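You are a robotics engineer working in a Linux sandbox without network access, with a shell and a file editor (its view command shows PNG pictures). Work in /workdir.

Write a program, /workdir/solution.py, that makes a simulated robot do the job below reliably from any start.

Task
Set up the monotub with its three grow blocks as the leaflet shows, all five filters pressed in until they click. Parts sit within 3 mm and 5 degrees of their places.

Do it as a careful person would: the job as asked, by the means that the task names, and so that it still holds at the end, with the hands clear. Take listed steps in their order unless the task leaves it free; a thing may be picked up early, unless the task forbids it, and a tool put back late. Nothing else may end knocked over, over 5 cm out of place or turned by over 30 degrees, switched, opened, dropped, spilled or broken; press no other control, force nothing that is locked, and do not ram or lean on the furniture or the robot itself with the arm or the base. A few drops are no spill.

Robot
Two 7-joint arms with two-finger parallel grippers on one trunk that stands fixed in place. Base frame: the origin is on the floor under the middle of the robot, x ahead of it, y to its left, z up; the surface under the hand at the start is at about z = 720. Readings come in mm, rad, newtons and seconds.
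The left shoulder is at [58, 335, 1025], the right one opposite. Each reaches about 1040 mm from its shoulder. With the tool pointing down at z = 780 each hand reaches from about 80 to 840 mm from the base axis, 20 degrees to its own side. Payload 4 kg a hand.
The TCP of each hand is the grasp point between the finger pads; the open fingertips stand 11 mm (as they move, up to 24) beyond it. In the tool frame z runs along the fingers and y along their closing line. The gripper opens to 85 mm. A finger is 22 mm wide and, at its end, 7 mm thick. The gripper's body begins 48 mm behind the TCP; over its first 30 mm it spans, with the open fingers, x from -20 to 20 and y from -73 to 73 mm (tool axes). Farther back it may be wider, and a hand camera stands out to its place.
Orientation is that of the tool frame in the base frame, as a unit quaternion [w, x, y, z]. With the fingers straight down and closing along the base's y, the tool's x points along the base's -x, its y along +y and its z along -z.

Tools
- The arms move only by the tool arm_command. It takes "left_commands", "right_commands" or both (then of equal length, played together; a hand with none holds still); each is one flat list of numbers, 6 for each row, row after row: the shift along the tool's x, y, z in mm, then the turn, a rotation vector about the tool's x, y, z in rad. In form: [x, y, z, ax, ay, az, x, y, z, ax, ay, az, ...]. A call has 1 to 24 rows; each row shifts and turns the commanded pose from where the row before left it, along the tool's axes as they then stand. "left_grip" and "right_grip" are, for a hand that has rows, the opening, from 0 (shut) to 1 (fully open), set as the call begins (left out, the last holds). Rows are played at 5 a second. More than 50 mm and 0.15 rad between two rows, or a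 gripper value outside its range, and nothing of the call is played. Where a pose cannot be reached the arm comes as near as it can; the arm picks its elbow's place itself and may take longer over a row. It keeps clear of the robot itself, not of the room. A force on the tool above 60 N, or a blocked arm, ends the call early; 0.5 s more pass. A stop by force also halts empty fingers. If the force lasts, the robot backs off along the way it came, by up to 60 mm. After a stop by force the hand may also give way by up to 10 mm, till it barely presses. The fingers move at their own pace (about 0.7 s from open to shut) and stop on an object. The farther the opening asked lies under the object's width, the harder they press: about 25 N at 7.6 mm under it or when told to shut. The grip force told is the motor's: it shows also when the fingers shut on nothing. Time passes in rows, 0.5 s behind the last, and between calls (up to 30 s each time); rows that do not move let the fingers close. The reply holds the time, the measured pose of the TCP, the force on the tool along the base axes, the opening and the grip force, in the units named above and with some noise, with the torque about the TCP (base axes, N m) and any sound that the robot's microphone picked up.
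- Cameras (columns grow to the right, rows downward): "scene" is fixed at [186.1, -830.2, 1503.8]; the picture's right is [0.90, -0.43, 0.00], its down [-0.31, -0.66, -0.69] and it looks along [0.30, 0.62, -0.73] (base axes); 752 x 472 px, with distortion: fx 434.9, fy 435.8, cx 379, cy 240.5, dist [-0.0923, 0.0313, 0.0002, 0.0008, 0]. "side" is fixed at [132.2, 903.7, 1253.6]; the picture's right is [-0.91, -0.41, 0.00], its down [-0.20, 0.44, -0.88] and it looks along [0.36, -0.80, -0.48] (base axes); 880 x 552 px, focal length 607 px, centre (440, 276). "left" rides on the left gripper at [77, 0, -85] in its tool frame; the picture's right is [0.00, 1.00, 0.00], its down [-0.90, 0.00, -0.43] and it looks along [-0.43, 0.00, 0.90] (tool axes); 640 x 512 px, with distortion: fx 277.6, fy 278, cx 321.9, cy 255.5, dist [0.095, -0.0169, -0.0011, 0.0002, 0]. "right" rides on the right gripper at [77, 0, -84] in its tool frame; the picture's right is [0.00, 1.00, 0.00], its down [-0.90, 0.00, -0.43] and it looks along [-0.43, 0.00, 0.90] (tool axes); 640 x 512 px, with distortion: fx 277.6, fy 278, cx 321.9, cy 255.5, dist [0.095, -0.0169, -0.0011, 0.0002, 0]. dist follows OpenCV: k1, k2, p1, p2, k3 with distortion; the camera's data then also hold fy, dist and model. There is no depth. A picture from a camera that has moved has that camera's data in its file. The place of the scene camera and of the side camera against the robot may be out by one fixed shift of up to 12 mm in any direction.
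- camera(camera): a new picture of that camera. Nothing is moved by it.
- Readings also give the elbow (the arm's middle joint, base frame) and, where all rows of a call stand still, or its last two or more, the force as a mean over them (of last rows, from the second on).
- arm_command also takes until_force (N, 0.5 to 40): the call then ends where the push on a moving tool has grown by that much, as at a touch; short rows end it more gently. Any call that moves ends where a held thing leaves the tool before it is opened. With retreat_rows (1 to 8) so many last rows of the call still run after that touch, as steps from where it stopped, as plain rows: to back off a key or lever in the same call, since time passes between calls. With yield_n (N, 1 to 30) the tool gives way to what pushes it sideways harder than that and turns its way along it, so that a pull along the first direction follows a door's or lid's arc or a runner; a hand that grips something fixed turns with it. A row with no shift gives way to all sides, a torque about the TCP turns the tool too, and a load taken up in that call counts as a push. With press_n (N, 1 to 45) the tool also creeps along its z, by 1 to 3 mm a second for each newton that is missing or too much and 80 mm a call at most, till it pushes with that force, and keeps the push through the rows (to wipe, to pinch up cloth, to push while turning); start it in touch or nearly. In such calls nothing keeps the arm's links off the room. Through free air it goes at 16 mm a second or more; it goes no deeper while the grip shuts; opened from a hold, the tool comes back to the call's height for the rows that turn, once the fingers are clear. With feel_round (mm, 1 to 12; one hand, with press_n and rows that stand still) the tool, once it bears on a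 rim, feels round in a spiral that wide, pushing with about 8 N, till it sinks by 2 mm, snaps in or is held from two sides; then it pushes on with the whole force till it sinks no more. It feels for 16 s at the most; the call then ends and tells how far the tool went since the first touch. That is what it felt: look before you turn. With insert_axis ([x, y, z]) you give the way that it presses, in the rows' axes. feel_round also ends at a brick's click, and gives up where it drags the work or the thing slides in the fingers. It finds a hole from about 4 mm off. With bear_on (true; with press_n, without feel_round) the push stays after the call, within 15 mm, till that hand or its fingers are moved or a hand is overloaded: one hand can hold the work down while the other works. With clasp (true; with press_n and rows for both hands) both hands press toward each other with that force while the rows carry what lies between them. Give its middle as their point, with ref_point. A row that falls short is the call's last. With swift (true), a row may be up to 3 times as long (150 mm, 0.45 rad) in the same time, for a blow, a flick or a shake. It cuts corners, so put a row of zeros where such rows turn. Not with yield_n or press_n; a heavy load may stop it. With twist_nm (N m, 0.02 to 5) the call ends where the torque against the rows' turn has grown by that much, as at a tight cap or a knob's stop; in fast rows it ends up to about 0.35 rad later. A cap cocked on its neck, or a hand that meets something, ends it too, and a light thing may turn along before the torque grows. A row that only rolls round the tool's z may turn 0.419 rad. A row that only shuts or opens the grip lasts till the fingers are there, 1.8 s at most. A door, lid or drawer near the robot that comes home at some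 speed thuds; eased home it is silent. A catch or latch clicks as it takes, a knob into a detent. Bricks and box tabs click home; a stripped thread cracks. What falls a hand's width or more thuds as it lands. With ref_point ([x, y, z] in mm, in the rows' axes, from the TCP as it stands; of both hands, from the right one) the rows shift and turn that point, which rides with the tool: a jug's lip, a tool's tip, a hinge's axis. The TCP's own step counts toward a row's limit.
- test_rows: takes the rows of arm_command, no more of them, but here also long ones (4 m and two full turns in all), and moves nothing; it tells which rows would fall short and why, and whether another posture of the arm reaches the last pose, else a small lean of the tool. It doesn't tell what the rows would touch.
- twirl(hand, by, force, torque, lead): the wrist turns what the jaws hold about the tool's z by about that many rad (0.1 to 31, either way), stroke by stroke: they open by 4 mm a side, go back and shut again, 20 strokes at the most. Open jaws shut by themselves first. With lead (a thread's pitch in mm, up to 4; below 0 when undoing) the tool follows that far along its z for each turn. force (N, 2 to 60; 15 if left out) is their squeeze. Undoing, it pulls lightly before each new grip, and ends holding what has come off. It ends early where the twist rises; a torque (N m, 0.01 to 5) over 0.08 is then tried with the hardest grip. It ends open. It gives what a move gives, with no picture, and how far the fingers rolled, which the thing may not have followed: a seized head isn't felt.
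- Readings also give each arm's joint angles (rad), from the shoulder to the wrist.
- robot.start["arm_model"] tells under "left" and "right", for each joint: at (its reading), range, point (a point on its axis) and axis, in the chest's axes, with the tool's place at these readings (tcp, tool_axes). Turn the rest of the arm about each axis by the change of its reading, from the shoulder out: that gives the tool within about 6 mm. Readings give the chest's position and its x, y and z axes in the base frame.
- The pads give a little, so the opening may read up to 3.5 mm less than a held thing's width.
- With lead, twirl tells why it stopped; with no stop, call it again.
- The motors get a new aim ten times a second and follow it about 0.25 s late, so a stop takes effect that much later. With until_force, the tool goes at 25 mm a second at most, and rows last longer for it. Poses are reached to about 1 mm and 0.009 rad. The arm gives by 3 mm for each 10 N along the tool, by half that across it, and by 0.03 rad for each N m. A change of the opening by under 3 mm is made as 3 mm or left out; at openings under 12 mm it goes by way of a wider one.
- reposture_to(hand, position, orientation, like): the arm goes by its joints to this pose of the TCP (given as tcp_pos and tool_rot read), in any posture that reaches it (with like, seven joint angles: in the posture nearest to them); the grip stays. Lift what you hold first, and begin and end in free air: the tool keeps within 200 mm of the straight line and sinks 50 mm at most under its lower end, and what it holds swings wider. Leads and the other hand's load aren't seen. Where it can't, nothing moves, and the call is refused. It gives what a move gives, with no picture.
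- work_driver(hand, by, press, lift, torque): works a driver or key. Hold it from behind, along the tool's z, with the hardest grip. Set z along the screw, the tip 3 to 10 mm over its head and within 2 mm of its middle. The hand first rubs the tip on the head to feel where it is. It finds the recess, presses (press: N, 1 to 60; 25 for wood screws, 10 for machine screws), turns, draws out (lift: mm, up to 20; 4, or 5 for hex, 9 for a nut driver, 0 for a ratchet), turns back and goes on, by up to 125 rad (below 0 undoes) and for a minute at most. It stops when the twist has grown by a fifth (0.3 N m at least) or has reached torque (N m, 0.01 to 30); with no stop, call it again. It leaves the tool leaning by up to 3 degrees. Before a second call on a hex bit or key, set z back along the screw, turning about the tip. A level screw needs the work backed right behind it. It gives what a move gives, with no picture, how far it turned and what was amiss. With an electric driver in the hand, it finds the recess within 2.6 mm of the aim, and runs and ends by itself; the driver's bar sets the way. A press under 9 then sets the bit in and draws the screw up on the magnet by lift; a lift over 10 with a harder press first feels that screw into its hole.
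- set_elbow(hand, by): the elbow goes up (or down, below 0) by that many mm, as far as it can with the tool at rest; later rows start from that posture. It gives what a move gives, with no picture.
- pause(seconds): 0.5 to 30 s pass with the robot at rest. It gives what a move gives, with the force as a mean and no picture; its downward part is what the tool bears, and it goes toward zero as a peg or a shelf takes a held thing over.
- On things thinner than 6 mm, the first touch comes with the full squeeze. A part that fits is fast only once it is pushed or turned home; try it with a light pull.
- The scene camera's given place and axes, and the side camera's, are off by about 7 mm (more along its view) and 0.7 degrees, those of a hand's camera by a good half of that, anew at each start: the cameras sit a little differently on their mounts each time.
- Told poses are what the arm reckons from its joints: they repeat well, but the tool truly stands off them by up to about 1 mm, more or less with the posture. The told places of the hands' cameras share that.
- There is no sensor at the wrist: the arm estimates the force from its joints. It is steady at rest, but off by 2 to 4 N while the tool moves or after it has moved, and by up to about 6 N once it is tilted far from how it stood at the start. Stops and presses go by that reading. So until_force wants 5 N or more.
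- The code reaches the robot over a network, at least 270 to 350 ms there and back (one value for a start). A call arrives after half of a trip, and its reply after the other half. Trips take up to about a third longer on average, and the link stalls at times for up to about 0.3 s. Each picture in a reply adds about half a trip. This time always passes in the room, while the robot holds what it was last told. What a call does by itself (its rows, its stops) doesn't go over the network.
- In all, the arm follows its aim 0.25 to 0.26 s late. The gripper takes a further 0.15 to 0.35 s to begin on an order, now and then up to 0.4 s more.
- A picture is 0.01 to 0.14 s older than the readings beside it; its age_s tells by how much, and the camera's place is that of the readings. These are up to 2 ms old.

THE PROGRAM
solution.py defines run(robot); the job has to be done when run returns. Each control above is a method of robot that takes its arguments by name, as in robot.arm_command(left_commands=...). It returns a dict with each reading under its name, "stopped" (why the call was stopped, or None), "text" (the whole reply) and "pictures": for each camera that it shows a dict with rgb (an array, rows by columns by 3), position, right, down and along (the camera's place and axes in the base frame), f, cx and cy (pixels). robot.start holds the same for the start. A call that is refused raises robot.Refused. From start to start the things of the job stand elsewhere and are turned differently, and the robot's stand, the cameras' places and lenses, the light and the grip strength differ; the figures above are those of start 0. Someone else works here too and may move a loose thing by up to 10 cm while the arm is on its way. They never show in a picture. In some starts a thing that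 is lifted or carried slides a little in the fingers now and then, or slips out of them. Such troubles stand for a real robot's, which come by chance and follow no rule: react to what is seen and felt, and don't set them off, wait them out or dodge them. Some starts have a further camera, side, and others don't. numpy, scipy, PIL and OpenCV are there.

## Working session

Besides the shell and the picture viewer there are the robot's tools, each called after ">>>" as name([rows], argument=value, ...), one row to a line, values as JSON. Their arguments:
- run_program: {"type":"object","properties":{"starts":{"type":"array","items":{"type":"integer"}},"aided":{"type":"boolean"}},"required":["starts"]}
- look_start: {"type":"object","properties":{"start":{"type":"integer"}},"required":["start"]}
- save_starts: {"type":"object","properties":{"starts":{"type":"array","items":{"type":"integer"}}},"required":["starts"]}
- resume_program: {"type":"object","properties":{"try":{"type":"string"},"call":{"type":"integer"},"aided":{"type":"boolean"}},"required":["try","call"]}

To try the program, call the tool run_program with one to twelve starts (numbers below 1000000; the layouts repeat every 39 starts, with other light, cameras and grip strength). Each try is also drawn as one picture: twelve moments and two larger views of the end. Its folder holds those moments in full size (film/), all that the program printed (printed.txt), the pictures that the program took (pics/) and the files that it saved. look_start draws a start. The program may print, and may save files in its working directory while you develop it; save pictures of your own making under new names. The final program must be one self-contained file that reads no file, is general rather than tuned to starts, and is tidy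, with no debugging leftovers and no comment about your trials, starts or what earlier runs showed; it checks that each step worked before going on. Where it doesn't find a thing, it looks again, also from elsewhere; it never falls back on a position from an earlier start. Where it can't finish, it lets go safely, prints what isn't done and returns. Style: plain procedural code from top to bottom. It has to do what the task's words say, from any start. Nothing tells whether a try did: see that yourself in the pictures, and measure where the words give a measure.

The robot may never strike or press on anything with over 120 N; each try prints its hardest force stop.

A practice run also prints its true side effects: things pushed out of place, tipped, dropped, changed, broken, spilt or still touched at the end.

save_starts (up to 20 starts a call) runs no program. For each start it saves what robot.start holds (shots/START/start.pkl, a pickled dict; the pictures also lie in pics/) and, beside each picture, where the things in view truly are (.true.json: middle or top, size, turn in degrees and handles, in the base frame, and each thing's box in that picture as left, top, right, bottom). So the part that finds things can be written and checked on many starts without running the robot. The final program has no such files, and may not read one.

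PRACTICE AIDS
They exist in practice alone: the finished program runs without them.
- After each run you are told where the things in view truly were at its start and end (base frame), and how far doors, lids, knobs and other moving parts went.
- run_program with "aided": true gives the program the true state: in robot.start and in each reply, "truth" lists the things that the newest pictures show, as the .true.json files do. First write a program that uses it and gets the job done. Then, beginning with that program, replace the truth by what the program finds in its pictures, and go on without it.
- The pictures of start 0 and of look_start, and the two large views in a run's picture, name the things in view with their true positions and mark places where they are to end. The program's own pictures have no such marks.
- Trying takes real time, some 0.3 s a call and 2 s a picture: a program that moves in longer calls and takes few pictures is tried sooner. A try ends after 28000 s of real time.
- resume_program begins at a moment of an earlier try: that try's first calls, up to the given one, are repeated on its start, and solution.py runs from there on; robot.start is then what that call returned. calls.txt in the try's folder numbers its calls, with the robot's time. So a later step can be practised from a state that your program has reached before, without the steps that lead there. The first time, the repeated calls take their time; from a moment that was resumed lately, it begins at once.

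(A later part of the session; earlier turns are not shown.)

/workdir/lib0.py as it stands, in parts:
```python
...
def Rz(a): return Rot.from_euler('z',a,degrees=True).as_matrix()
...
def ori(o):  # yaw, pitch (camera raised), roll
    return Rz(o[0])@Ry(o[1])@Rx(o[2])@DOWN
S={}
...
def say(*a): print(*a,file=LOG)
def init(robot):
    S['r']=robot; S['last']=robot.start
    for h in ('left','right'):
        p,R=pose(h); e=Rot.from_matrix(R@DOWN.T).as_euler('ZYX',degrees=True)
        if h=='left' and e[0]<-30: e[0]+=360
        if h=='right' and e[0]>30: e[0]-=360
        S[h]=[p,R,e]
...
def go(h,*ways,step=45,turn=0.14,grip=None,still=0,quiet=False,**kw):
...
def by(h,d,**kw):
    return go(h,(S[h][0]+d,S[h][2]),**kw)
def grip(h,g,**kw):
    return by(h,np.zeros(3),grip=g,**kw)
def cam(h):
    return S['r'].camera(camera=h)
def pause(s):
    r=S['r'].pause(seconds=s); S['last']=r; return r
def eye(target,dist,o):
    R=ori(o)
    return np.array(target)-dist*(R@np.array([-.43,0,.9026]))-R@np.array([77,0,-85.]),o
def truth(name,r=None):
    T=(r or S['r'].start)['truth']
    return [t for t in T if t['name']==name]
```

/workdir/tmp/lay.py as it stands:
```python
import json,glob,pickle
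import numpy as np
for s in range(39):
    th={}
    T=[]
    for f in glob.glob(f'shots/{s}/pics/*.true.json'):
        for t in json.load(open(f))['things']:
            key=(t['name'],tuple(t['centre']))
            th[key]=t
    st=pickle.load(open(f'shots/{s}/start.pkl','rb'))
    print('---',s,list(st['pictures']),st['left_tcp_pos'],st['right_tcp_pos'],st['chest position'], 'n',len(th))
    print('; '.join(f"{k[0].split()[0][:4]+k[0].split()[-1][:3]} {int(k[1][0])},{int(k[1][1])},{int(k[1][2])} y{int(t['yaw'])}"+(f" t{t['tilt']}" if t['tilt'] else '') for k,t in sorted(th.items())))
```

View /workdir/start0/pics/000_scene.png

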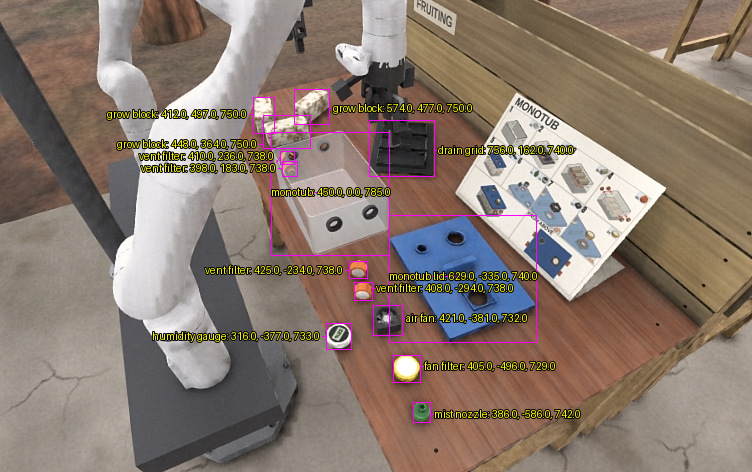

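View /workdir/tmp/leaf0.png

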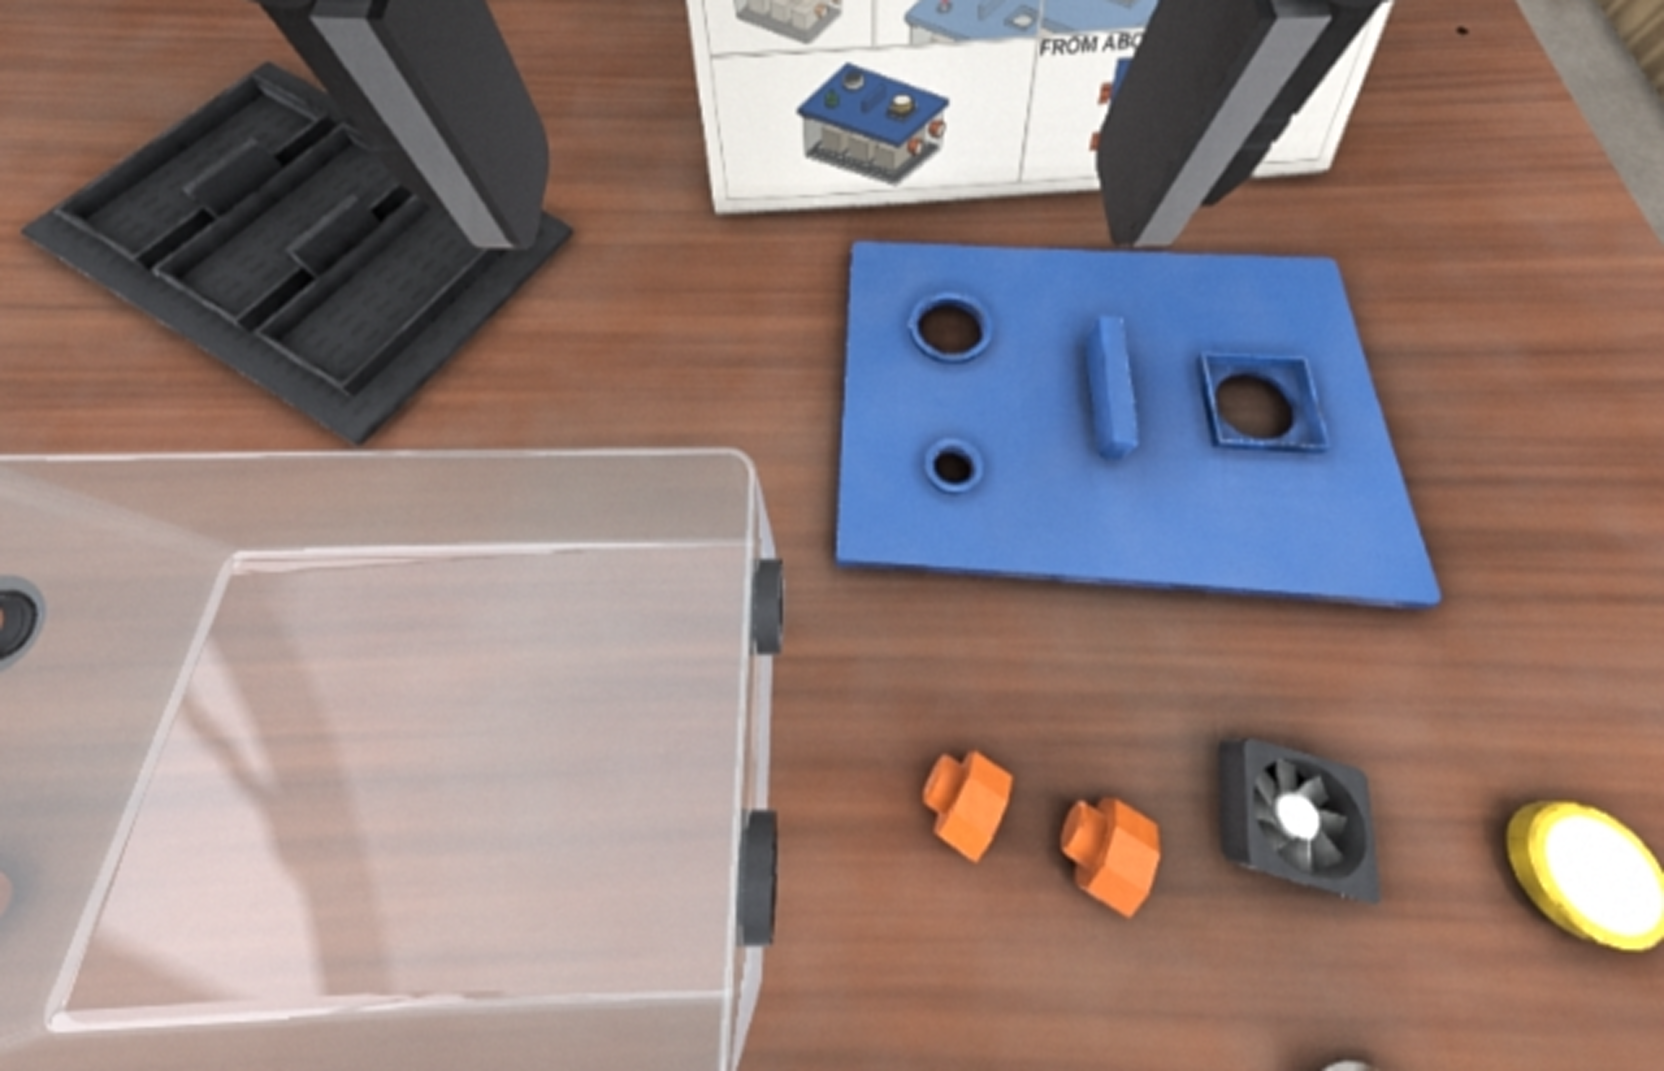

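```bash
cd /workdir && python3 tmp/lay.py | tail -18; cat shots/0/pics/000_right.true.json | head -c 1500; echo; python3 -c "
import pickle
s=pickle.load(open('shots/0/start.pkl','rb'))
print(s.keys()); print(s['arm_model']); print(s['text'][:300])"
```

```text
--- 30 ['scene', 'right', 'left', 'side'] [505.2, 199.2, 1013.0] [415.5, -196.6, 1084.1] [-0.1, -0.0, 1024.8] n 14
airfan 492,-489,732 y-53; draigri 786,296,740 y-87; fanfil 501,-337,729 y-84; growblo 489,320,750 y-82; growblo 527,426,750 y-99; growblo 548,556,750 y34; humigau 604,-586,733 y124; mistnoz 566,-432,742 y53; monomon 638,-36,785 y-93; monolid 733,-364,740 y-89; ventfil 445,240,738 y-64 t90; ventfil 485,-165,738 y-43 t90; ventfil 503,-224,738 y-39 t90; ventfil 614,227,738 y-2 t90
--- 31 ['scene', 'right', 'left', 'side'] [509.6, 188.5, 1034.7] [485.8, -243.4, 992.7] [0.1, -0.1, 1024.8] n 14
airfan 433,-526,732 y77; draigri 776,367,740 y-115; fanfil 490,-410,729 y-104; growblo 383,234,750 y5; growblo 509,338,750 y-110; growblo 525,468,750 y-75; humigau 406,-428,733 y-97; mistnoz 541,-509,742 y-86; monomon 574,-39,785 y-108; monolid 691,-409,740 y-91; ventfil 433,-307,738 y-45 t90; ventfil 440,-254,738 y-17 t90; ventfil 458,223,738 y-40 t90; ventfil 551,183,738 y-2 t90
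--- 32 ['scene', 'right', 'left', 'side'] [502.9, 206.1, 1036.5] [433.3, -153.3, 1068.0] [0.1, 0.0, 1024.8] n 14
airfan 689,-572,732 y112; draigri 876,360,740 y-94; fanfil 549,-346,729 y-36; growblo 556,377,750 y64; growblo 589,524,750 y166; growblo 767,112,750 y-29; humigau 465,-392,733 y86; mistnoz 576,-619,742 y-163; monomon 550,0,785 y-90; monolid 727,-338,740 y-92; ventfil 453,-246,738 y-8 t90; ventfil 463,250,738 y-10 t90; ventfil 540,-200,738 y-25 t90; ventfil 692,219,738 y-42 t90
--- 33 ['scene', 'right', 'left', 'side'] [436.0, 146.7, 1090.9] [503.8, -202.1, 1042.4] [-0.0, -0.2, 1024.9] n 14
airfan 426,-614,732 y-100; draigri 828,247,740 y-83; fanfil 464,-425,729 y-22; growblo 491,429,750 y67; growblo 505,311,750 y-91; growblo 509,223,750 y-93; humigau 789,-153,733 y174; mistnoz 577,-653,742 y-146; monomon 531,-81,785 y-62; monolid 683,-450,740 y-90; ventfil 392,180,738 y-17 t90; ventfil 396,-298,738 y-32 t90; ventfil 513,-356,738 y-17 t90; ventfil 632,152,738 y-15 t90
--- 34 ['scene', 'right', 'left', 'side'] [494.1, 225.7, 993.2] [509.9, -189.3, 1048.7] [-0.0, -0.1, 1024.9] n 14
airfan 509,-600,732 y-128; draigri 828,145,740 y-11; fanfil 404,-344,729 y135; growblo 462,404,750 y95; growblo 527,568,750 y-70; growblo 681,430,750 y125; humigau 678,-122,733 y-173; mistnoz 482,-338,742 y-109; monomon 500,0,785 y-90; monolid 676,-360,740 y-90; ventfil 411,-226,738 y-41 t90; ventfil 426,244,738 y-18 t90; ventfil 508,-271,738 y-39 t90; ventfil 631,250,738 y-32 t90
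--- 35 ['scene', 'right', 'left', 'side'] [503.6, 204.4, 997.9] [426.1, -171.3, 1087.6] [-0.0, -0.0, 1024.8] n 14
airfan 413,-321,732 y-23; draigri 815,316,740 y92; fanfil 412,-182,729 y-171; growblo 428,524,750 y84; growblo 484,422,750 y-91; growblo 485,336,750 y-99; humigau 433,-402,733 y100; mistnoz 533,-611,742 y125; monomon 520,27,785 y-4; monolid 657,-416,740 y-179; ventfil 447,198,738 y-11 t90; ventfil 481,-215,738 y-41 t90; ventfil 542,-175,738 y-26 t90; ventfil 551,201,738 y-46 t90
--- 36 ['scene', 'right', 'left', 'side'] [515.5, 172.1, 1013.0] [493.2, -313.9, 1040.9] [0.0, -0.0, 1024.8] n 14
airfan 585,-661,732 y-99; draigri 889,154,740 y-2; fanfil 520,-289,729 y-176; growblo 489,303,750 y-108; growblo 492,461,750 y25; growblo 666,427,750 y-87; humigau 534,-429,733 y-175; mistnoz 502,-525,742 y-23; monomon 589,-111,785 y163; monolid 755,-451,740 y-98; ventfil 443,-374,738 y-44 t90; ventfil 506,169,738 y3 t90; ventfil 536,-356,738 y-43 t90; ventfil 642,148,738 y-34 t90
--- 37 ['scene', 'right', 'left', 'side'] [457.3, 49.4, 998.5] [433.1, -413.4, 1049.8] [-0.1, -0.1, 1025.0] n 14
airfan 365,-671,732 y-133; draigri 709,169,740 y-71; fanfil 424,-586,729 y178; growblo 405,433,750 y13; growblo 414,181,750 y-86; growblo 425,296,750 y-111; humigau 445,-487,733 y-89; mistnoz 443,-690,742 y77; monomon 488,-192,785 y-17; monolid 628,-528,740 y-88; ventfil 405,-400,738 y8 t90; ventfil 408,24,738 y-14 t90; ventfil 479,-401,738 y-43 t90; ventfil 503,51,738 y-55 t90
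--- 38 ['scene', 'right', 'left', 'side'] [443.8, 120.0, 1074.4] [404.8, -219.2, 1090.6] [0.1, 0.0, 1024.8] n 14
airfan 461,-550,732 y135; draigri 894,76,740 y-122; fanfil 632,-662,729 y130; growblo 514,224,750 y-84; growblo 572,333,750 y-82; growblo 627,454,750 y-113; humigau 594,-444,733 y1; mistnoz 457,-458,742 y88; monomon 550,-100,785 y-90; monolid 744,-436,740 y-91; ventfil 476,123,738 y-56 t90; ventfil 484,-380,738 y-45 t90; ventfil 494,-312,738 y-4 t90; ventfil 565,110,738 y-25 t90
{"time_s": 0.0, "things": [{"name": "monotub", "centre": [450.0, 0.0, 785.0], "size": [290.0, 200.0, 130.0], "yaw": -90.0, "tilt": 0, "foot_top_z": [720.0, 850.0], "box": [342, -20, 665, 239]}, {"name": "drain grid", "centre": [756.0, 162.0, 740.0], "size": [276.0, 186.0, 40.0], "yaw": 58.0, "tilt": 0, "foot_top_z": [720.0, 760.0], "box": [419, 239, 634, 393]}, {"name": "grow block", "centre": [412.0, 497.0, 750.0], "size": [55.0, 130.0, 60.0], "yaw": 166.0, "tilt": 0, "foot_top_z": [720.0, 780.0]}, {"name": "grow block", "centre": [574.0, 477.0, 750.0], "size": [55.0, 130.0, 60.0], "yaw": -55.0, "tilt": 0, "foot_top_z": [720.0, 780.0]}, {"name": "grow block", "centre": [448.0, 364.0, 750.0], "size": [55.0, 130.0, 60.0], "yaw": -91.0, "tilt": 0, "foot_top_z": [720.0, 780.0]}, {"name": "monotub lid", "centre": [629.0, -335.0, 740.0], "size": [302.0, 212.0, 40.0], "yaw": -94.0, "tilt": 0, "foot_top_z": [720.0, 760.0], "box": [86, 178, 318, 322]}, {"name": "humidity gauge", "centre": [316.0, -377.0, 733.0], "size": [50.0, 50.0, 26.0], "yaw": -142.0, "tilt": 0, "foot_top_z": [720.0, 746.0], "box": [90, -13, 139, 5]}, {"name": "mist nozzle", "centre": [386.0, -586.0, 742.0], "size": [30.0, 30.0, 44.0], "yaw": -163.0, "tilt": 0, "foot_top_z": [720.0, 764.0]}, {"name": "air fan", "centre": [421.0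, -381.0, 732.0], "size": [50.0, 50.0, 24.0], "yaw": 77.0, "tilt": 0, "foot_top_z": [720.0, 744.0], "box": [109, 64, 172, 128]}, {"name": "vent filter", "centre": [410.0, 236.0, 738.0], "siz
dict_keys(['stopped', 'text', 't', 'left_tcp_pos', 'left_tool_rot', 'left_contact_force', 'left_torque', 'left_grip_width', 'left_grip_force', 'left_joint angles', 'left_elbow', 'right_tcp_pos', 'right_tool_rot', 'right_contact_force', 'right_torque', 'right_grip_width', 'right_grip_force', 'right_joint angles', 'right_elbow', 'chest position', 'chest axes', 'pictures', 'arm_model'])
{'left': {'at': [-0.41486, 0.40247, -0.87598, 1.44845, 0.30805, 1.43449, 2.67681], 'range': [[-3.05433, 3.05433], [-2.19911, 2.19911], [-3.05433, 3.05433], [0.03491, 2.53073], [-3.05433, 3.05433], [-2.04204, 2.04204], [-3.05433, 3.05433]], 'point': [[60.0, 330.0, -128.4], [57.8, 334.9, 0.0], [130.7, 374.0, 193.6], [203.6, 401.6, 389.1], [385.8, 303.8, 362.5], [479.6, 256.7, 348.1], [479.4, 256.5, 180.6]], 'axis': [[0.0, 0.0, -1.0], [-0.4031, 0.9152, 0.0], [0.3584, 0.1579, 0.9201], [0.3888, 0.8708, -0.3009], [0.8862, -0.4428, -0.1365], [0.4469, 0.8946, -0.0004], [-0.0008, -0.0001, -1.0]], 'slides': [False, False, False, False, False, False, False], 'tcp': [479.3, 256.5, 38.6], 'tool_axes': [[-1.0, -0.0015, 0.0008], [-0.0015, 1.0, -0.0001], [-0.0008, -0.0001, -1.0]]}, 'right': {'at': [-0.13701, 0.54489, -0.81978, 1.309, 0.39183, 1.44915, 2.48866], 'range': [[-3.05433, 3.05433], [-2.19911, 2.19911], [-3.05433, 3.05433], [0.03491, 2.53073], [-3.05433, 3.05433], [-2.04204, 2.04204], [-3.05433, 3.05433]], 'point': [[60.0, -330.0, -128.4], [59.3, -335.3, 0.0], [166.4, -356.5, 179.9], [271.1, -366.6, 362.2], [432.0, -235.8, 339.6], [515.3, -171.7, 326.8], [515.3, -171.5, 159.4]], 'axis': [[0.0, 0.0, 1.0], [0.1366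, 0.9906, 0.0], [-0.5135, 0.0708, -0.8551], [-0.526, 0.7614, 0.3789], [-0.7878, -0.6041, 0.1203], [-0.6085, 0.7935, -0.0001], [-0.0008, -0.0004, 1.0]], 'slides': [False, False, False, False, False, False, False], 'tcp': [515.5, -171.4, 17.3], 'tool_axes': [[-1.0, -0.0012, -0.0008], [-0.0012, 1.0, 0.0004], [0.0008, 0.0004, -1.0]]}}
t: 0.0
left_tcp_pos: [479.4, 256.6, 1063.4]
left_tool_rot: [0.0, -0.001, 1.0, 0.0]
left_contact_force: [0.0, 0.0, 0.0]
left_torque: [0.0, 0.0, 0.0]
left_grip_width: 85.1
left_grip_force: 0.0
left_joint angles: [-0.415, 0.403, -0.876, 1.449, 0.309, 1.435, 2.677]
left_elbow: [203.9, 402.0, 1414.1]
rig
```

```bash
cd /workdir && cat > tmp/e6.py <<'EOF'
def tip(w): return 11+0.93*(np.sqrt(57.15**2-(37.6-(85-w)/2)**2)-43.04)
def now(*names):
    r=cam('scene'); say('   ',[(x['name'][:9],x['centre'],x['yaw'],x['tilt']) for x in r['truth'] if x['name'] in names]); return r
def run(robot):
    init(robot)
    h='left'; g='right'
    o=np.array([270,0,0.]); S[h]=[np.array([494,160.8,820.1]),ori(o),o]
    o=np.array([-180,0,0.]); S[g]=[np.array([449,-139.5,848]),ori(o),o]
    for k in range(16):
        r=by(h,[0,-2,0],still=1); say('        holder',r['right_tcp_pos'],r['right_contact_force'],r['left_torque'],r['left_tool_rot'])
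        if abs(r['left_contact_force'][1])>35 or 'click' in r['text']: say(r['text']); break
    cam(h); cam('side'); now('monotub','vent filter')
    go(h,([494,170,820.1],[270,0,0]),still=2); cam(h); grip(h,0.6); by(h,[0,0,70]); cam(h); cam('side'); now('monotub','vent filter')
EOF
cat lib0.py tmp/e6.py devlog.py > solution.py
```

```text
(no output)
```

>>> resume_program(try="007_start0", call=103, aided=true)

```text
start 0: the program ran to its end; ended at 201 s after 26 calls; force stops 0; side effects: mt tub is still touched; picture: runs/008_start0/film.png
truly, at the start (base frame, mm): monotub middle [450.0, 0.0, 785.0], turned -90.0 degrees; drain grid middle [756.0, 162.0, 740.0], turned 58.0 degrees; grow block middle [412.0, 497.0, 750.0], turned 166.0 degrees; grow block middle [574.0, 477.0, 750.0], turned -55.0 degrees; grow block middle [448.0, 364.0, 750.0], turned -91.0 degrees; monotub lid middle [629.0, -335.0, 740.0], turned -94.0 degrees; humidity gauge middle [316.0, -377.0, 733.0], turned -142.0 degrees; mist nozzle middle [386.0, -586.0, 742.0], turned -163.0 degrees; air fan middle [421.0, -381.0, 732.0], turned 77.0 degrees; vent filter middle [410.0, 236.0, 738.0], turned -24.0 degrees; vent filter middle [398.0, 183.0, 738.0], turned -22.0 degrees; vent filter middle [408.0, -294.0, 738.0], turned -58.0 degrees; vent filter middle [425.0, -234.0, 738.0], turned -60.0 degrees; fan filter middle [405.0, -496.0, 729.0], turned 117.0 degrees
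truly, at the end (base frame, mm): monotub middle [449.0, 3.0, 785.0], turned -90.0 degrees; drain grid middle [449.0, 0.0, 744.0], turned 89.0 degrees; grow block middle [449.0, -1.0, 762.0], turned 89.0 degrees; grow block middle [449.0, -80.0, 762.0], turned -91.0 degrees; grow block middle [451.0, 84.0, 762.0], turned -90.0 degrees; monotub lid middle [629.0, -335.0, 740.0], turned -94.0 degrees; humidity gauge middle [316.0, -377.0, 733.0], turned -142.0 degrees; mist nozzle middle [386.0, -586.0, 742.0], turned -163.0 degrees; air fan middle [421.0, -381.0, 732.0], turned 77.0 degrees; vent filter middle [495.0, 161.0, 812.0], turned 179.0 degrees; vent filter middle [398.0, 183.0, 738.0], turned -22.0 degrees; vent filter middle [408.0, -294.0, 738.0], turned -58.0 degrees; vent filter middle [425.0, -234.0, 738.0], turned -60.0 degrees; fan filter middle [405.0, -496.0, 729.0], turned 117.0 degrees
cpu 0.8 calls 26
```

```bash
cd /workdir && cat runs/008_start0/log.txt; ls runs/008_start0/pics
```

```text
l to [494.  158.8 820.1] err [ 2.4  9.1 -0.1] F [-2.2, 14.6, 3.8] w 36.7 24.6 t 175.2 
        holder [448.9, -143.5, 848.5] [0.4, -5.5, 0.0] [-0.03, -0.28, -0.11] [-0.003, 0.705, 0.709, 0.005]
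l to [494.  156.8 820.1] err [ 2.4 10.1 -0.1] F [-2.3, 16.5, 4.1] w 36.7 24.5 t 176.4 
        holder [448.8, -144.2, 848.5] [0.6, -6.7, 2.8] [-0.08, -0.36, -0.1] [-0.003, 0.704, 0.71, 0.007]
l to [494.  154.8 820.1] err [ 3.1 10.4  0.2] F [-2.4, 17.1, 4.1] w 36.7 24.9 t 177.6 ['heard: snap']
        holder [448.8, -144.7, 848.3] [0.2, -8.1, 2.1] [-0.07, -0.43, -0.23] [-0.003, 0.706, 0.708, 0.006]
l to [494.  152.8 820.1] err [ 3.2 11.6  0. ] F [-1.8, 18.7, 3.8] w 36.7 24.6 t 178.8 
        holder [448.6, -146.0, 848.3] [-0.5, -10.2, 3.9] [-0.06, -0.41, -0.23] [-0.004, 0.706, 0.708, 0.006]
l to [494.  150.8 820.1] err [ 3.2 13.1  0. ] F [-2.7, 20.2, 4.3] w 36.7 25.4 t 180.0 
        holder [448.6, -146.4, 848.3] [0.1, -11.0, 3.2] [-0.05, -0.45, -0.25] [-0.004, 0.705, 0.709, 0.006]
l to [494.  148.8 820.1] err [ 3.5 13.7  0. ] F [-2.3, 21.5, 3.5] w 36.7 24.8 t 181.3 
        holder [448.6, -147.4, 848.5] [0.0, -12.8, 2.1] [-0.02, -0.55, -0.26] [-0.004, 0.705, 0.709, 0.007]
l to [494.  146.8 820.1] err [ 3.6 14.6  0.1] F [-3.3, 24.1, 4.3] w 36.7 24.9 t 182.5 
        holder [448.6, -148.2, 848.3] [0.3, -14.3, 3.8] [-0.04, -0.68, -0.32] [-0.005, 0.705, 0.709, 0.007]
l to [494.  144.8 820.1] err [ 3.7 16.1  0.1] F [-3.1, 24.6, 3.9] w 36.7 25.0 t 183.7 
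        holder [448.6, -148.6, 848.3] [0.1, -15.2, 4.2] [0.02, -0.65, -0.33] [-0.005, 0.705, 0.71, 0.008]
l to [494.  142.8 820.1] err [ 3.7 17.2  0.2] F [-1.8, 26.7, 4.5] w 36.7 24.5 t 184.9 
        holder [448.5, -149.8, 848.2] [-0.5, -16.8, 4.8] [0.0, -0.57, -0.35] [-0.006, 0.704, 0.71, 0.009]
l to [494.  140.8 820.1] err [ 4.2 18.2  0.1] F [-2.7, 28.3, 4.1] w 36.7 24.9 t 186.1 
        holder [448.4, -150.7, 848.3] [-1.3, -18.3, 2.1] [-0.04, -0.61, -0.34] [-0.007, 0.704, 0.71, 0.009]
l to [494.  138.8 820.1] err [ 4.2 19.2 -0.1] F [-2.6, 30.1, 5.1] w 37.2 25.4 t 187.4 
        holder [448.5, -151.6, 848.4] [-0.5, -19.1, 4.9] [-0.01, -0.62, -0.33] [-0.008, 0.703, 0.711, 0.009]
l to [494.  136.8 820.1] err [ 4.5 20.4  0.1] F [-1.8, 31.2, 4.6] w 37.2 24.9 t 188.6 
        holder [448.2, -152.1, 848.2] [-1.0, -20.5, 2.2] [0.04, -0.62, -0.25] [-0.008, 0.703, 0.711, 0.011]
l to [494.  134.8 820.1] err [ 4.8 21.2  0.1] F [-2.1, 33.4, 6.0] w 37.2 25.0 t 189.8 
        holder [448.2, -153.1, 848.4] [0.3, -21.9, 5.2] [-0.05, -0.55, -0.32] [-0.009, 0.703, 0.711, 0.011]
l to [494.  132.8 820.1] err [ 5.1 21.9  0.2] F [-1.1, 34.9, 5.1] w 37.2 24.3 t 191.0 
        holder [448.1, -153.7, 848.4] [-1.0, -23.0, 3.2] [0.02, -0.49, -0.29] [-0.01, 0.703, 0.711, 0.012]
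l to [494.  130.8 820.1] err [ 5.1 22.6 -0.2] F [-0.5, 35.0, 5.2] w 37.2 25.0 t 192.3 
        holder [448.2, -154.3, 848.4] [-1.0, -23.7, 3.4] [0.15, -0.48, -0.28] [-0.01, 0.703, 0.711, 0.013]
l to [494.  128.8 820.1] err [ 5.3 23.7 -0.1] F [-1.1, 36.6, 6.4] w 37.2 24.7 t 193.5 
        holder [448.1, -155.0, 848.4] [-0.6, -24.7, 6.4] [0.13, -0.54, -0.34] [-0.011, 0.703, 0.711, 0.013]
t: 193.5
left_tcp_pos: [499.3, 152.5, 820.0]
left_tool_rot: [-0.011, 0.703, 0.711, 0.013]
left_contact_force: [-1.1, 36.6, 6.4]
left_torque: [0.13, -0.54, -0.34]
left_grip_width: 37.2
left_grip_force: 24.7
left_joint angles: [0.67, 0.686, 0.414, 1.726, -0.316, 0.806, -1.7]
left_elbow: [274.2, 167.9, 1349.0]
right_tcp_pos: [448.1, -155.0, 848.4]
right_tool_rot: [0.009, 1.0, -0.009, -0.003]
right_contact_force: [-0.6, -24.7, 6.4]
right_torque: [-0.33, 0.79, 0.15]
right_grip_width: 3.1
right_grip_force: 20.9
right_joint angles: [0.407, 0.538, -0.033, 1.85, 0.045, 0.768, -0.487]
right_elbow: [258.9, -250.1, 1387.0]
left joints allow a turn about the tool's z of: [5.934, -1.92]
chest position: [-0.0, 0.3, 1024.8]
chest axes: [[1.0, 0.0, 0.0002], [0.0, 1.0, -0.0002], [-0.0002, 0.0002, 1.0]]
    [('monotub', [451.0, -12.0, 785.0], -91.0, 0), ('vent filt', [499.0, 144.0, 812.0], -143.0, 90), ('vent filt', [398.0, 183.0, 738.0], -22.0, 90), ('vent filt', [408.0, -294.0, 738.0], -58.0, 90), ('vent filt', [425.0, -234.0, 738.0], -60.0, 90)]
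l to [494.  170.  820.1] err [ 1.5 -1.3 -0.1] F [1.3, -2.5, -0.8] w 36.7 25.0 t 196.3 
l to [494.  170.  820.1] err [ 0.5 -0.6 -0.3] F [-1.2, -0.6, 0.2] w 51.5 0.1 t 198.2 
l to [494.  170.  890.1] err [ 1.  -0.7  0.3] F [-1.8, 0.9, 0.7] w 51.5 0.1 t 199.4 
    [('monotub', [449.0, 3.0, 785.0], -90.0, 0), ('vent filt', [495.0, 161.0, 812.0], 179.0, 90), ('vent filt', [398.0, 183.0, 738.0], -22.0, 90), ('vent filt', [408.0, -294.0, 738.0], -58.0, 90), ('vent filt', [425.0, -234.0, 738.0], -60.0, 90)]
148_left.json
148_left.png
149_side.json
149_side.png
150_scene.json
150_scene.png
152_left.json
152_left.png
155_left.json
155_left.png
156_side.json
156_side.png
157_scene.json
157_scene.png
```

```bash
cd /workdir && cat > tmp/e7.py <<'EOF'
def tip(w): return 11+0.93*(np.sqrt(57.15**2-(37.6-(85-w)/2)**2)-43.04)
def now(*names):
    r=cam('scene'); say('   ',[(x['name'][:9],x['centre'],x['yaw'],x['tilt']) for x in r['truth'] if x['name'] in names]); return r
def run(robot):
    init(robot)
    S['left'][2]=np.array([270,0,0.]); S['right'][2]=np.array([-180,0,0.])
    go('left',([400,380,1000],[180,0,0]),grip=1)
    h='right'
    grip(h,0.3); by(h,[0,0,120],grip=0.5)
    r=now('monotub'); tub=truth('monotub',r)[0]; c=np.array(tub['centre'][:2]+[0.])
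    o=np.array([-4,0,0.]); P=np.array([629,-335,739+tip(14)])
    go(h,(P+[0,0,150],o),still=2); cam(h)
    go(h,(P+[0,0,40],o)); go(h,(P,o),until_force=8); grip(h,0); cam(h)
    by(h,[0,0,180],still=3); cam(h); pause(1); say(S['last']['right_contact_force'],S['last']['right_torque']); now('monotub lid')
    o=np.array([0,0,0.]); P=c+[0,0,840+19+tip(14)]
    go(h,(P+[0,0,60],o),still=3); cam(h); cam('side'); now('monotub lid')
    go(h,(P+[0,0,16],o),still=2); cam(h)
    go(h,(P-[0,0,6],o),until_force=8); now('monotub lid','monotub'); cam(h)
    for d in ([1,0,0],[0,1,0]):
        for s in (1,-1):
            go(h,(P+s*4*np.array(d),o),still=2)
    go(h,(P,o),still=2)
    grip(h,0.5); by(h,[0,0,110],grip=1); cam(h); r=now('monotub lid','monotub')
    lid=truth('monotub lid',r)[0]; L=np.array(lid['centre'])-[0,0,20]; RL=Rz(lid['yaw'])
    for name,xy,w,ztip,yaw,loc,zb in (('mist nozzle',(386,-586),30,17,0,(-88,-50),5),('humidity gauge',(316,-377),50,12,-90,(-88,42),6),('air fan',(421,-381),50,11,-13,(85,0),14),('fan filter',(405,-496),50,5,-30,(85,0),33)):
        o=np.array([yaw,0,0.]); P=np.array([*xy,720+ztip+tip(w)])
        go(h,(P+[0,0,220],o),grip=1); go(h,(P+[0,0,70],o),still=2); cam(h)
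        go(h,(P+[0,0,35],o),grip=(w+20)/85); go(h,(P,o),until_force=8); grip(h,(w-12)/85); by(h,[0,0,240],still=2); cam(h); now(name)
        o=np.array([lid['yaw']+90,0,0.]); P=L+RL@[*loc,zb+ztip+tip(w)]
        go(h,(P+[0,0,60],o),still=2); cam(h)
        go(h,(P+[0,0,20],o),still=2); cam(h); now(name)
        go(h,(P-[0,0,8],o),until_force=7); cam(h); now(name)
        if name=='fan filter':
            for k in range(8):
                r=by(h,[0,0,-1.5],still=1)
                if 'heard' in r['text']: break
        grip(h,(w+16)/85); by(h,[0,0,80],grip=1); cam(h); now(name,'monotub lid')
    for y in (0,-90,-180):
        go(h,eye(L,200,np.array([y,20,0.])),still=2); cam(h)
    cam('side')
EOF
cat lib0.py tmp/e7.py devlog.py > solution.py; tail -3 runs/008_start0/calls.txt
```

```text
127 199.7 s camera
128 200.2 s camera
129 200.6 s camera
```

>>> resume_program(try="008_start0", call=126, aided=true)

```text
start 0: the program ran to its end; ended at 379 s after 131 calls; force stops 0; side effects: none; picture: runs/009_start0/film.png
truly, at the start (base frame, mm): monotub middle [450.0, 0.0, 785.0], turned -90.0 degrees; drain grid middle [756.0, 162.0, 740.0], turned 58.0 degrees; grow block middle [412.0, 497.0, 750.0], turned 166.0 degrees; grow block middle [574.0, 477.0, 750.0], turned -55.0 degrees; grow block middle [448.0, 364.0, 750.0], turned -91.0 degrees; monotub lid middle [629.0, -335.0, 740.0], turned -94.0 degrees; humidity gauge middle [316.0, -377.0, 733.0], turned -142.0 degrees; mist nozzle middle [386.0, -586.0, 742.0], turned -163.0 degrees; air fan middle [421.0, -381.0, 732.0], turned 77.0 degrees; vent filter middle [410.0, 236.0, 738.0], turned -24.0 degrees; vent filter middle [398.0, 183.0, 738.0], turned -22.0 degrees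; vent filter middle [408.0, -294.0, 738.0], turned -58.0 degrees; vent filter middle [425.0, -234.0, 738.0], turned -60.0 degrees; fan filter middle [405.0, -496.0, 729.0], turned 117.0 degrees
truly, at the end (base frame, mm): monotub middle [449.0, 3.0, 785.0], turned -90.0 degrees; drain grid middle [449.0, 0.0, 744.0], turned 90.0 degrees; grow block middle [449.0, -2.0, 762.0], turned 90.0 degrees; grow block middle [450.0, -80.0, 762.0], turned -90.0 degrees; grow block middle [451.0, 84.0, 762.0], turned -90.0 degrees; monotub lid middle [449.0, 3.0, 860.0], turned -90.0 degrees; humidity gauge middle [490.0, 91.0, 859.0], turned -53.0 degrees; mist nozzle middle [398.0, 90.0, 867.0], turned -164.0 degrees; air fan middle [449.0, -82.0, 866.0], turned 90.0 degrees; vent filter middle [495.0, 161.0, 812.0], turned 179.0 degrees; vent filter middle [398.0, 183.0, 738.0], turned -22.0 degrees; vent filter middle [408.0, -294.0, 738.0], turned -58.0 degrees; vent filter middle [425.0, -234.0, 738.0], turned -60.0 degrees; fan filter middle [449.0, -82.0, 881.0], turned 146.0 degrees
cpu 2.0 calls 131
```

```bash
cd /workdir && cat runs/009_start0/log.txt | cut -c1-230; ls runs/009_start0/pics | grep png | tr '\n' ' '
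```

```text
l to [ 400.  380. 1000.] err [ 0.  -0.1 -0.3] F [-1.1, 0.6, -0.1] w 85.1 0.1 t 202.6 
r to [ 449.1 -139.6  848.3] err [0.3 0.8 0.2] F [2.6, 0.6, -0.4] w 26.0 0.1 t 204.1 
r to [ 449.1 -139.6  968.3] err [-0.1 -0.3  0.8] F [2.2, -0.5, 0.5] w 42.8 0.0 t 205.5 
    [('monotub', [449.0, 3.0, 785.0], -90.0, 0)]
r to [ 629.  -335.   913.1] err [ 1.2  0.5 -0.5] F [2.1, 1.5, -1.0] w 42.8 0.1 t 212.6 
r to [ 629.  -335.   803.1] err [ 0.6  1.7 -0.2] F [1.9, -0.8, 1.0] w 42.8 0.0 t 214.7 
r to [ 629.  -335.   763.1] err [ 0.9  1.7 -1. ] F [1.3, 1.4, -0.3] w 42.8 0.1 t 217.1 
r to [ 629.  -335.   763.1] err [ 0.9  1.5 -0.9] F [1.7, 0.4, -0.1] w 14.0 24.4 t 218.5 
r to [ 629.  -335.   943.1] err [ 0.8  1.1 -0.8] F [0.9, 2.4, -1.8] w 14.0 25.2 t 221.2 
[1.0, 2.4, -1.8] [-0.42, 0.16, 0.02]
    [('monotub l', [629.0, -334.0, 920.0], -94.0, 0)]
r to [449.    3.  943.1] err [-0.4  0.1  0.9] F [2.5, 1.0, -1.8] w 14.0 25.1 t 227.2 
    [('monotub l', [448.0, 3.0, 922.0], -90.0, 0)]
r to [449.    3.  899.1] err [-0.2  0.1  0.3] F [2.4, 0.8, -1.6] w 14.0 25.0 t 229.9 
r to [449.    3.  877.1] err [-0.4  0.2  5. ] F [2.8, 0.9, -1.5] w 14.0 25.2 t 232.5 ['stopped in row 1 (right ha~nd): the force on the tool changed by as much as w']
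    [('monotub', [449.0, 3.0, 785.0], -90.0, 0), ('monotub l', [449.0, 3.0, 860.0], -90.0, 0)]
r to [453.    3.  883.1] err [-1.2  0.4 -0.6] F [-0.5, 2.3, -1.2] w 14.0 25.3 t 234.8 
r to [445.    3.  883.1] err [ 2.1 -0.3  0.4] F [6.3, 2.2, -1.2] w 14.0 24.3 t 236.2 
r to [449.    7.  883.1] err [-0.2 -1.  -0.2] F [2.3, -1.6, -2.1] w 14.0 24.4 t 237.6 
r to [449.   -1.  883.1] err [-0.6  2.7  0.3] F [2.8, 4.5, -2.4] w 14.0 25.1 t 239.0 
r to [449.    3.  883.1] err [-0.1  0.3 -0.6] F [3.0, 0.0, -1.3] w 14.0 25.4 t 240.4 
r to [449.    3.  883.1] err [ 0.   0.3 -0.3] F [2.5, 0.3, 1.0] w 42.3 0.2 t 241.9 
r to [449.    3.  993.1] err [0.1 0.4 0.1] F [3.3, 0.4, 0.7] w 85.1 0.1 t 243.8 
    [('monotub', [449.0, 3.0, 785.0], -90.0, 0), ('monotub l', [449.0, 3.0, 860.0], -90.0, 0)]
r to [ 386.  -586.   980.3] err [1.9 0.7 0.6] F [2.0, 1.7, -0.9] w 85.1 0.1 t 249.1 
r to [ 386.  -586.   830.3] err [ 0.9 -0.3  1.2] F [1.6, -0.7, 1.1] w 85.1 0.0 t 251.9 
r to [ 386.  -586.   795.3] err [ 0.5 -0.3  0.9] F [1.6, 1.1, 0.1] w 50.4 0.1 t 253.9 
r to [ 386.  -586.   760.3] err [ 1.  -0.4  1.2] F [2.9, 1.7, -0.4] w 50.4 0.0 t 256.2 
r to [ 386.  -586.   760.3] err [ 1.  -0.4  1.4] F [3.0, 1.7, 0.0] w 29.7 24.8 t 257.8 
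r to [ 386.  -586.  1000.3] err [0.9 0.2 1.1] F [0.9, 2.9, -1.1] w 29.7 24.6 t 260.2 
    [('mist nozz', [386.0, -586.0, 982.0], -163.0, 0)]
r to [399.   91.  945.3] err [-0.4 -0.8  0.3] F [1.2, 1.8, 0.5] w 29.7 24.5 t 265.5 
r to [399.   91.  905.3] err [-0.8 -0.3  0.6] F [0.0, -0.1, 1.0] w 29.7 24.5 t 267.3 
    [('mist nozz', [398.0, 90.0, 887.0], -164.0, 0)]
r to [399.   91.  877.3] err [-0.5 -0.7  9.2] F [1.4, 2.4, -0.3] w 29.7 24.8 t 270.4 ['stopped in row 1 (right ha~nd): the force on the tool changed by as much as w']
    [('mist nozz', [398.0, 90.0, 867.0], -164.0, 0)]
r to [398.5  90.3 886.5] err [0.1 0.1 0. ] F [1.5, 2.4, -0.8] w 46.5 0.1 t 272.9 
r to [398.5  90.3 966.5] err [-0.2  0.1  0. ] F [1.9, -0.4, 1.2] w 85.1 0.1 t 274.6 
    [('monotub l', [449.0, 3.0, 860.0], -90.0, 0), ('mist nozz', [398.0, 90.0, 867.0], -164.0, 0)]
r to [ 316.  -377.   972.7] err [ 1.4 -0.3  1.6] F [2.7, 1.8, 1.1] w 85.1 0.0 t 279.0 
r to [ 316.  -377.   822.7] err [ 1.5 -0.6  1.9] F [1.8, 1.0, 1.3] w 85.1 0.1 t 281.2 
r to [ 316.  -377.   787.7] err [ 2.2 -0.8  1.6] F [1.6, 1.3, -0.9] w 70.3 0.0 t 283.2 
r to [ 316.  -377.   752.7] err [ 2.  -1.   0.9] F [3.6, -0.4, 0.8] w 70.3 0.0 t 285.4 
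r to [ 316.  -377.   752.7] err [ 2.  -0.9  1.3] F [3.7, -0.3, 1.5] w 49.6 24.6 t 287.0 
r to [ 316.  -377.   992.7] err [2.  0.5 1.1] F [3.3, 0.9, 0.0] w 49.6 25.0 t 289.5 
    [('humidity ', [318.0, -375.0, 973.0], -143.0, 0)]
r to [491.   91.  938.7] err [-0.7  1.1 -0.7] F [2.6, -0.3, 1.3] w 49.6 24.2 t 294.1 
r to [491.   91.  898.7] err [-0.3  0.3 -0.1] F [3.0, 1.4, -0.3] w 49.6 24.3 t 296.0 
    [('humidity ', [489.0, 91.0, 877.0], -53.0, 0)]
r to [491.   91.  870.7] err [0.1 0.7 9.5] F [3.3, -0.8, -0.2] w 49.6 23.9 t 298.9 ['stopped in row 1 (right ha~nd): the force on the tool changed by as much as w']
    [('humidity ', [490.0, 91.0, 859.0], -53.0, 0)]
r to [491.1  91.7 880.2] err [ 0.  -0.1 -0.1] F [3.4, -0.1, 0.2] w 66.4 0.1 t 301.4 
r to [491.1  91.7 960.2] err [ 0.5  0.3 -0.2] F [1.9, 0.6, -0.1] w 85.1 0.0 t 303.1 
    [('monotub l', [449.0, 3.0, 860.0], -90.0, 0), ('humidity ', [490.0, 91.0, 859.0], -53.0, 0)]
r to [ 421.  -381.   971.7] err [ 2.7 -0.8 -0.2] F [2.8, 1.3, 0.6] w 85.1 0.0 t 306.9 
r to [ 421.  -381.   821.7] err [ 2.2 -0.8 -0.2] F [2.1, 0.8, 1.0] w 85.1 0.0 t 309.0 
r to [ 421.  -381.   786.7] err [ 1.9  0.  -0.2] F [4.3, -0.3, 0.8] w 70.3 0.0 t 310.9 
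r to [ 421.  -381.   751.7] err [ 1.8 -0.4 -0.8] F [2.8, 0.5, 0.9] w 70.3 0.0 t 313.2 
r to [ 421.  -381.   751.7] err [ 1.8 -0.5 -0.5] F [3.0, 0.5, 1.8] w 50.1 24.9 t 314.8 
r to [ 421.  -381.   991.7] err [ 3.1 -0.6 -0.7] F [1.0, 0.6, -1.8] w 50.1 24.8 t 317.2 
    [('air fan', [422.0, -382.0, 972.0], 77.0, 0)]
r to [449.  -82.  945.7] err [ 1.1 -0.6 -1.1] F [2.3, 1.3, -1.1] w 50.1 25.6 t 320.7 
r to [449.  -82.  905.7] err [ 0.9 -0.7 -0.8] F [1.0, 0.9, -0.3] w 50.1 24.8 t 322.6 
    [('air fan', [449.0, -83.0, 880.0], 90.0, 2)]
r to [449.  -82.  877.7] err [ 1.4 -0.4 12.9] F [2.0, 2.2, -1.2] w 50.1 24.9 t 325.4 ['stopped in row 1 (right ha~nd): the force on the tool changed by as much as w']
    [('air fan', [449.0, -83.0, 867.0], 90.0, 0)]
r to [450.4 -82.4 890.6] err [0.  0.1 0.3] F [1.9, 2.5, 0.0] w 66.1 0.1 t 327.9 
r to [450.4 -82.4 970.6] err [-1.   0.5  0.8] F [2.7, 0.7, -1.5] w 84.8 0.1 t 329.6 
    [('monotub l', [448.0, 2.0, 860.0], -90.0, 0), ('air fan', [449.0, -83.0, 866.0], 90.0, 0)]
r to [ 405.  -496.   965.7] err [0.1 1.1 1.1] F [1.4, 1.4, -1.8] w 85.1 0.0 t 334.1 
r to [ 405.  -496.   815.7] err [-0.1  0.   1. ] F [0.6, 0.7, -0.3] w 85.1 0.2 t 336.9 
r to [ 405.  -496.   780.7] err [-0.2  0.   0.9] F [0.3, 1.2, 0.5] w 70.0 0.0 t 338.8 
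r to [ 405.  -496.   745.7] err [-0.6  0.1  0.7] F [1.2, 1.8, 1.2] w 70.0 0.1 t 341.1 
r to [ 405.  -496.   745.7] err [-0.5  0.1  1.1] F [1.3, 1.8, 1.6] w 48.7 24.9 t 342.5 
r to [ 405.  -496.   985.7] err [0.  0.9 1.2] F [0.4, 1.6, -1.0] w 48.7 25.2 t 344.9 
    [('fan filte', [405.0, -496.0, 969.0], 116.0, 0)]
r to [449.  -82.  958.7] err [-1.   0.3  0.4] F [0.3, 1.7, 0.4] w 48.7 25.0 t 349.1 
r to [449.  -82.  918.7] err [-0.8  0.   0.3] F [0.1, 1.2, -0.1] w 48.7 25.0 t 350.9 
    [('fan filte', [449.0, -82.0, 901.0], 146.0, 0)]
r to [449.  -82.  890.7] err [-0.5  0.3  9.5] F [1.6, 0.5, 2.7] w 48.7 24.7 t 353.7 ['stopped in row 1 (right ha~nd): the force on the tool changed by as much as w']
    [('fan filte', [449.0, -82.0, 883.0], 146.0, 0)]
r to [448.5 -81.7 898.7] err [ 0.5 -0.1  1.5] F [0.7, -0.1, 6.1] w 48.7 24.8 t 356.0 
r to [448.5 -81.7 897.2] err [0.5 0.  2.9] F [0.3, -0.4, 7.8] w 48.7 24.6 t 357.2 
r to [448.5 -81.7 895.7] err [ 0.2 -0.1  4.5] F [0.1, -0.8, 9.9] w 48.7 24.7 t 358.4 
r to [448.5 -81.7 894.2] err [0.2 0.  5.9] F [-0.6, -1.6, 13.9] w 48.7 24.8 t 359.6 
r to [448.5 -81.7 892.7] err [0.3 0.1 7.4] F [-0.9, -2.0, 15.9] w 48.7 24.5 t 360.8 
r to [448.5 -81.7 891.2] err [0.3 0.  8.7] F [-0.6, -1.4, 19.2] w 48.7 25.1 t 362.0 
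r to [448.5 -81.7 889.7] err [ 0.4 -0.1  9.3] F [-0.8, -1.7, 20.0] w 48.7 24.7 t 363.3 ['heard: snap']
r to [448.5 -81.7 889.7] err [ 0.2 -0.1  9.3] F [1.6, 1.0, 0.8] w 66.1 0.0 t 365.1 
r to [448.5 -81.7 969.7] err [-0.2  0.1  0.2] F [1.7, -0.3, -0.3] w 85.1 0.1 t 366.5 
    [('monotub l', [449.0, 3.0, 860.0], -90.0, 0), ('fan filte', [449.0, -82.0, 881.0], 146.0, 0)]
r to [473.2   3.  932.8] err [ 0.1 -0.1 -0.4] F [0.8, -1.0, 1.2] w 85.1 0.1 t 369.2 
r to [449.  -21.2 932.8] err [ 0.  -0.4 -0. ] F [2.9, 1.2, -0.1] w 85.1 0.1 t 373.3 
r to [424.8   3.  932.8] err [-0.1  0.2  0.4] F [2.0, 1.5, -0.2] w 85.1 0.0 t 377.3 
161_scene.png 164_right.png 169_right.png 171_right.png 173_scene.png 175_right.png 176_side.png 177_scene.png 179_right.png 181_scene.png 182_right.png 190_right.png 191_scene.png 194_right.png 200_right.png 201_scene.png 203_right.png 205_right.png 206_scene.png 208_right.png 209_scene.png 212_right.png 213_scene.png 216_right.png 221_right.png 222_scene.png 224_right.png 226_right.png 227_scene.png 229_right.png 230_scene.png 233_right.png 234_scene.png 237_right.png 242_right.png 243_scene.png 245_right.png 247_right.png 248_scene.png 250_right.png 251_scene.png 254_right.png 255_scene.png 258_right.png 263_right.png 264_scene.png 266_right.png 268_right.png 269_scene.png 271_right.png 272_scene.png 282_right.png 283_scene.png 285_right.png 287_right.png 289_right.png 290_side.png 
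```

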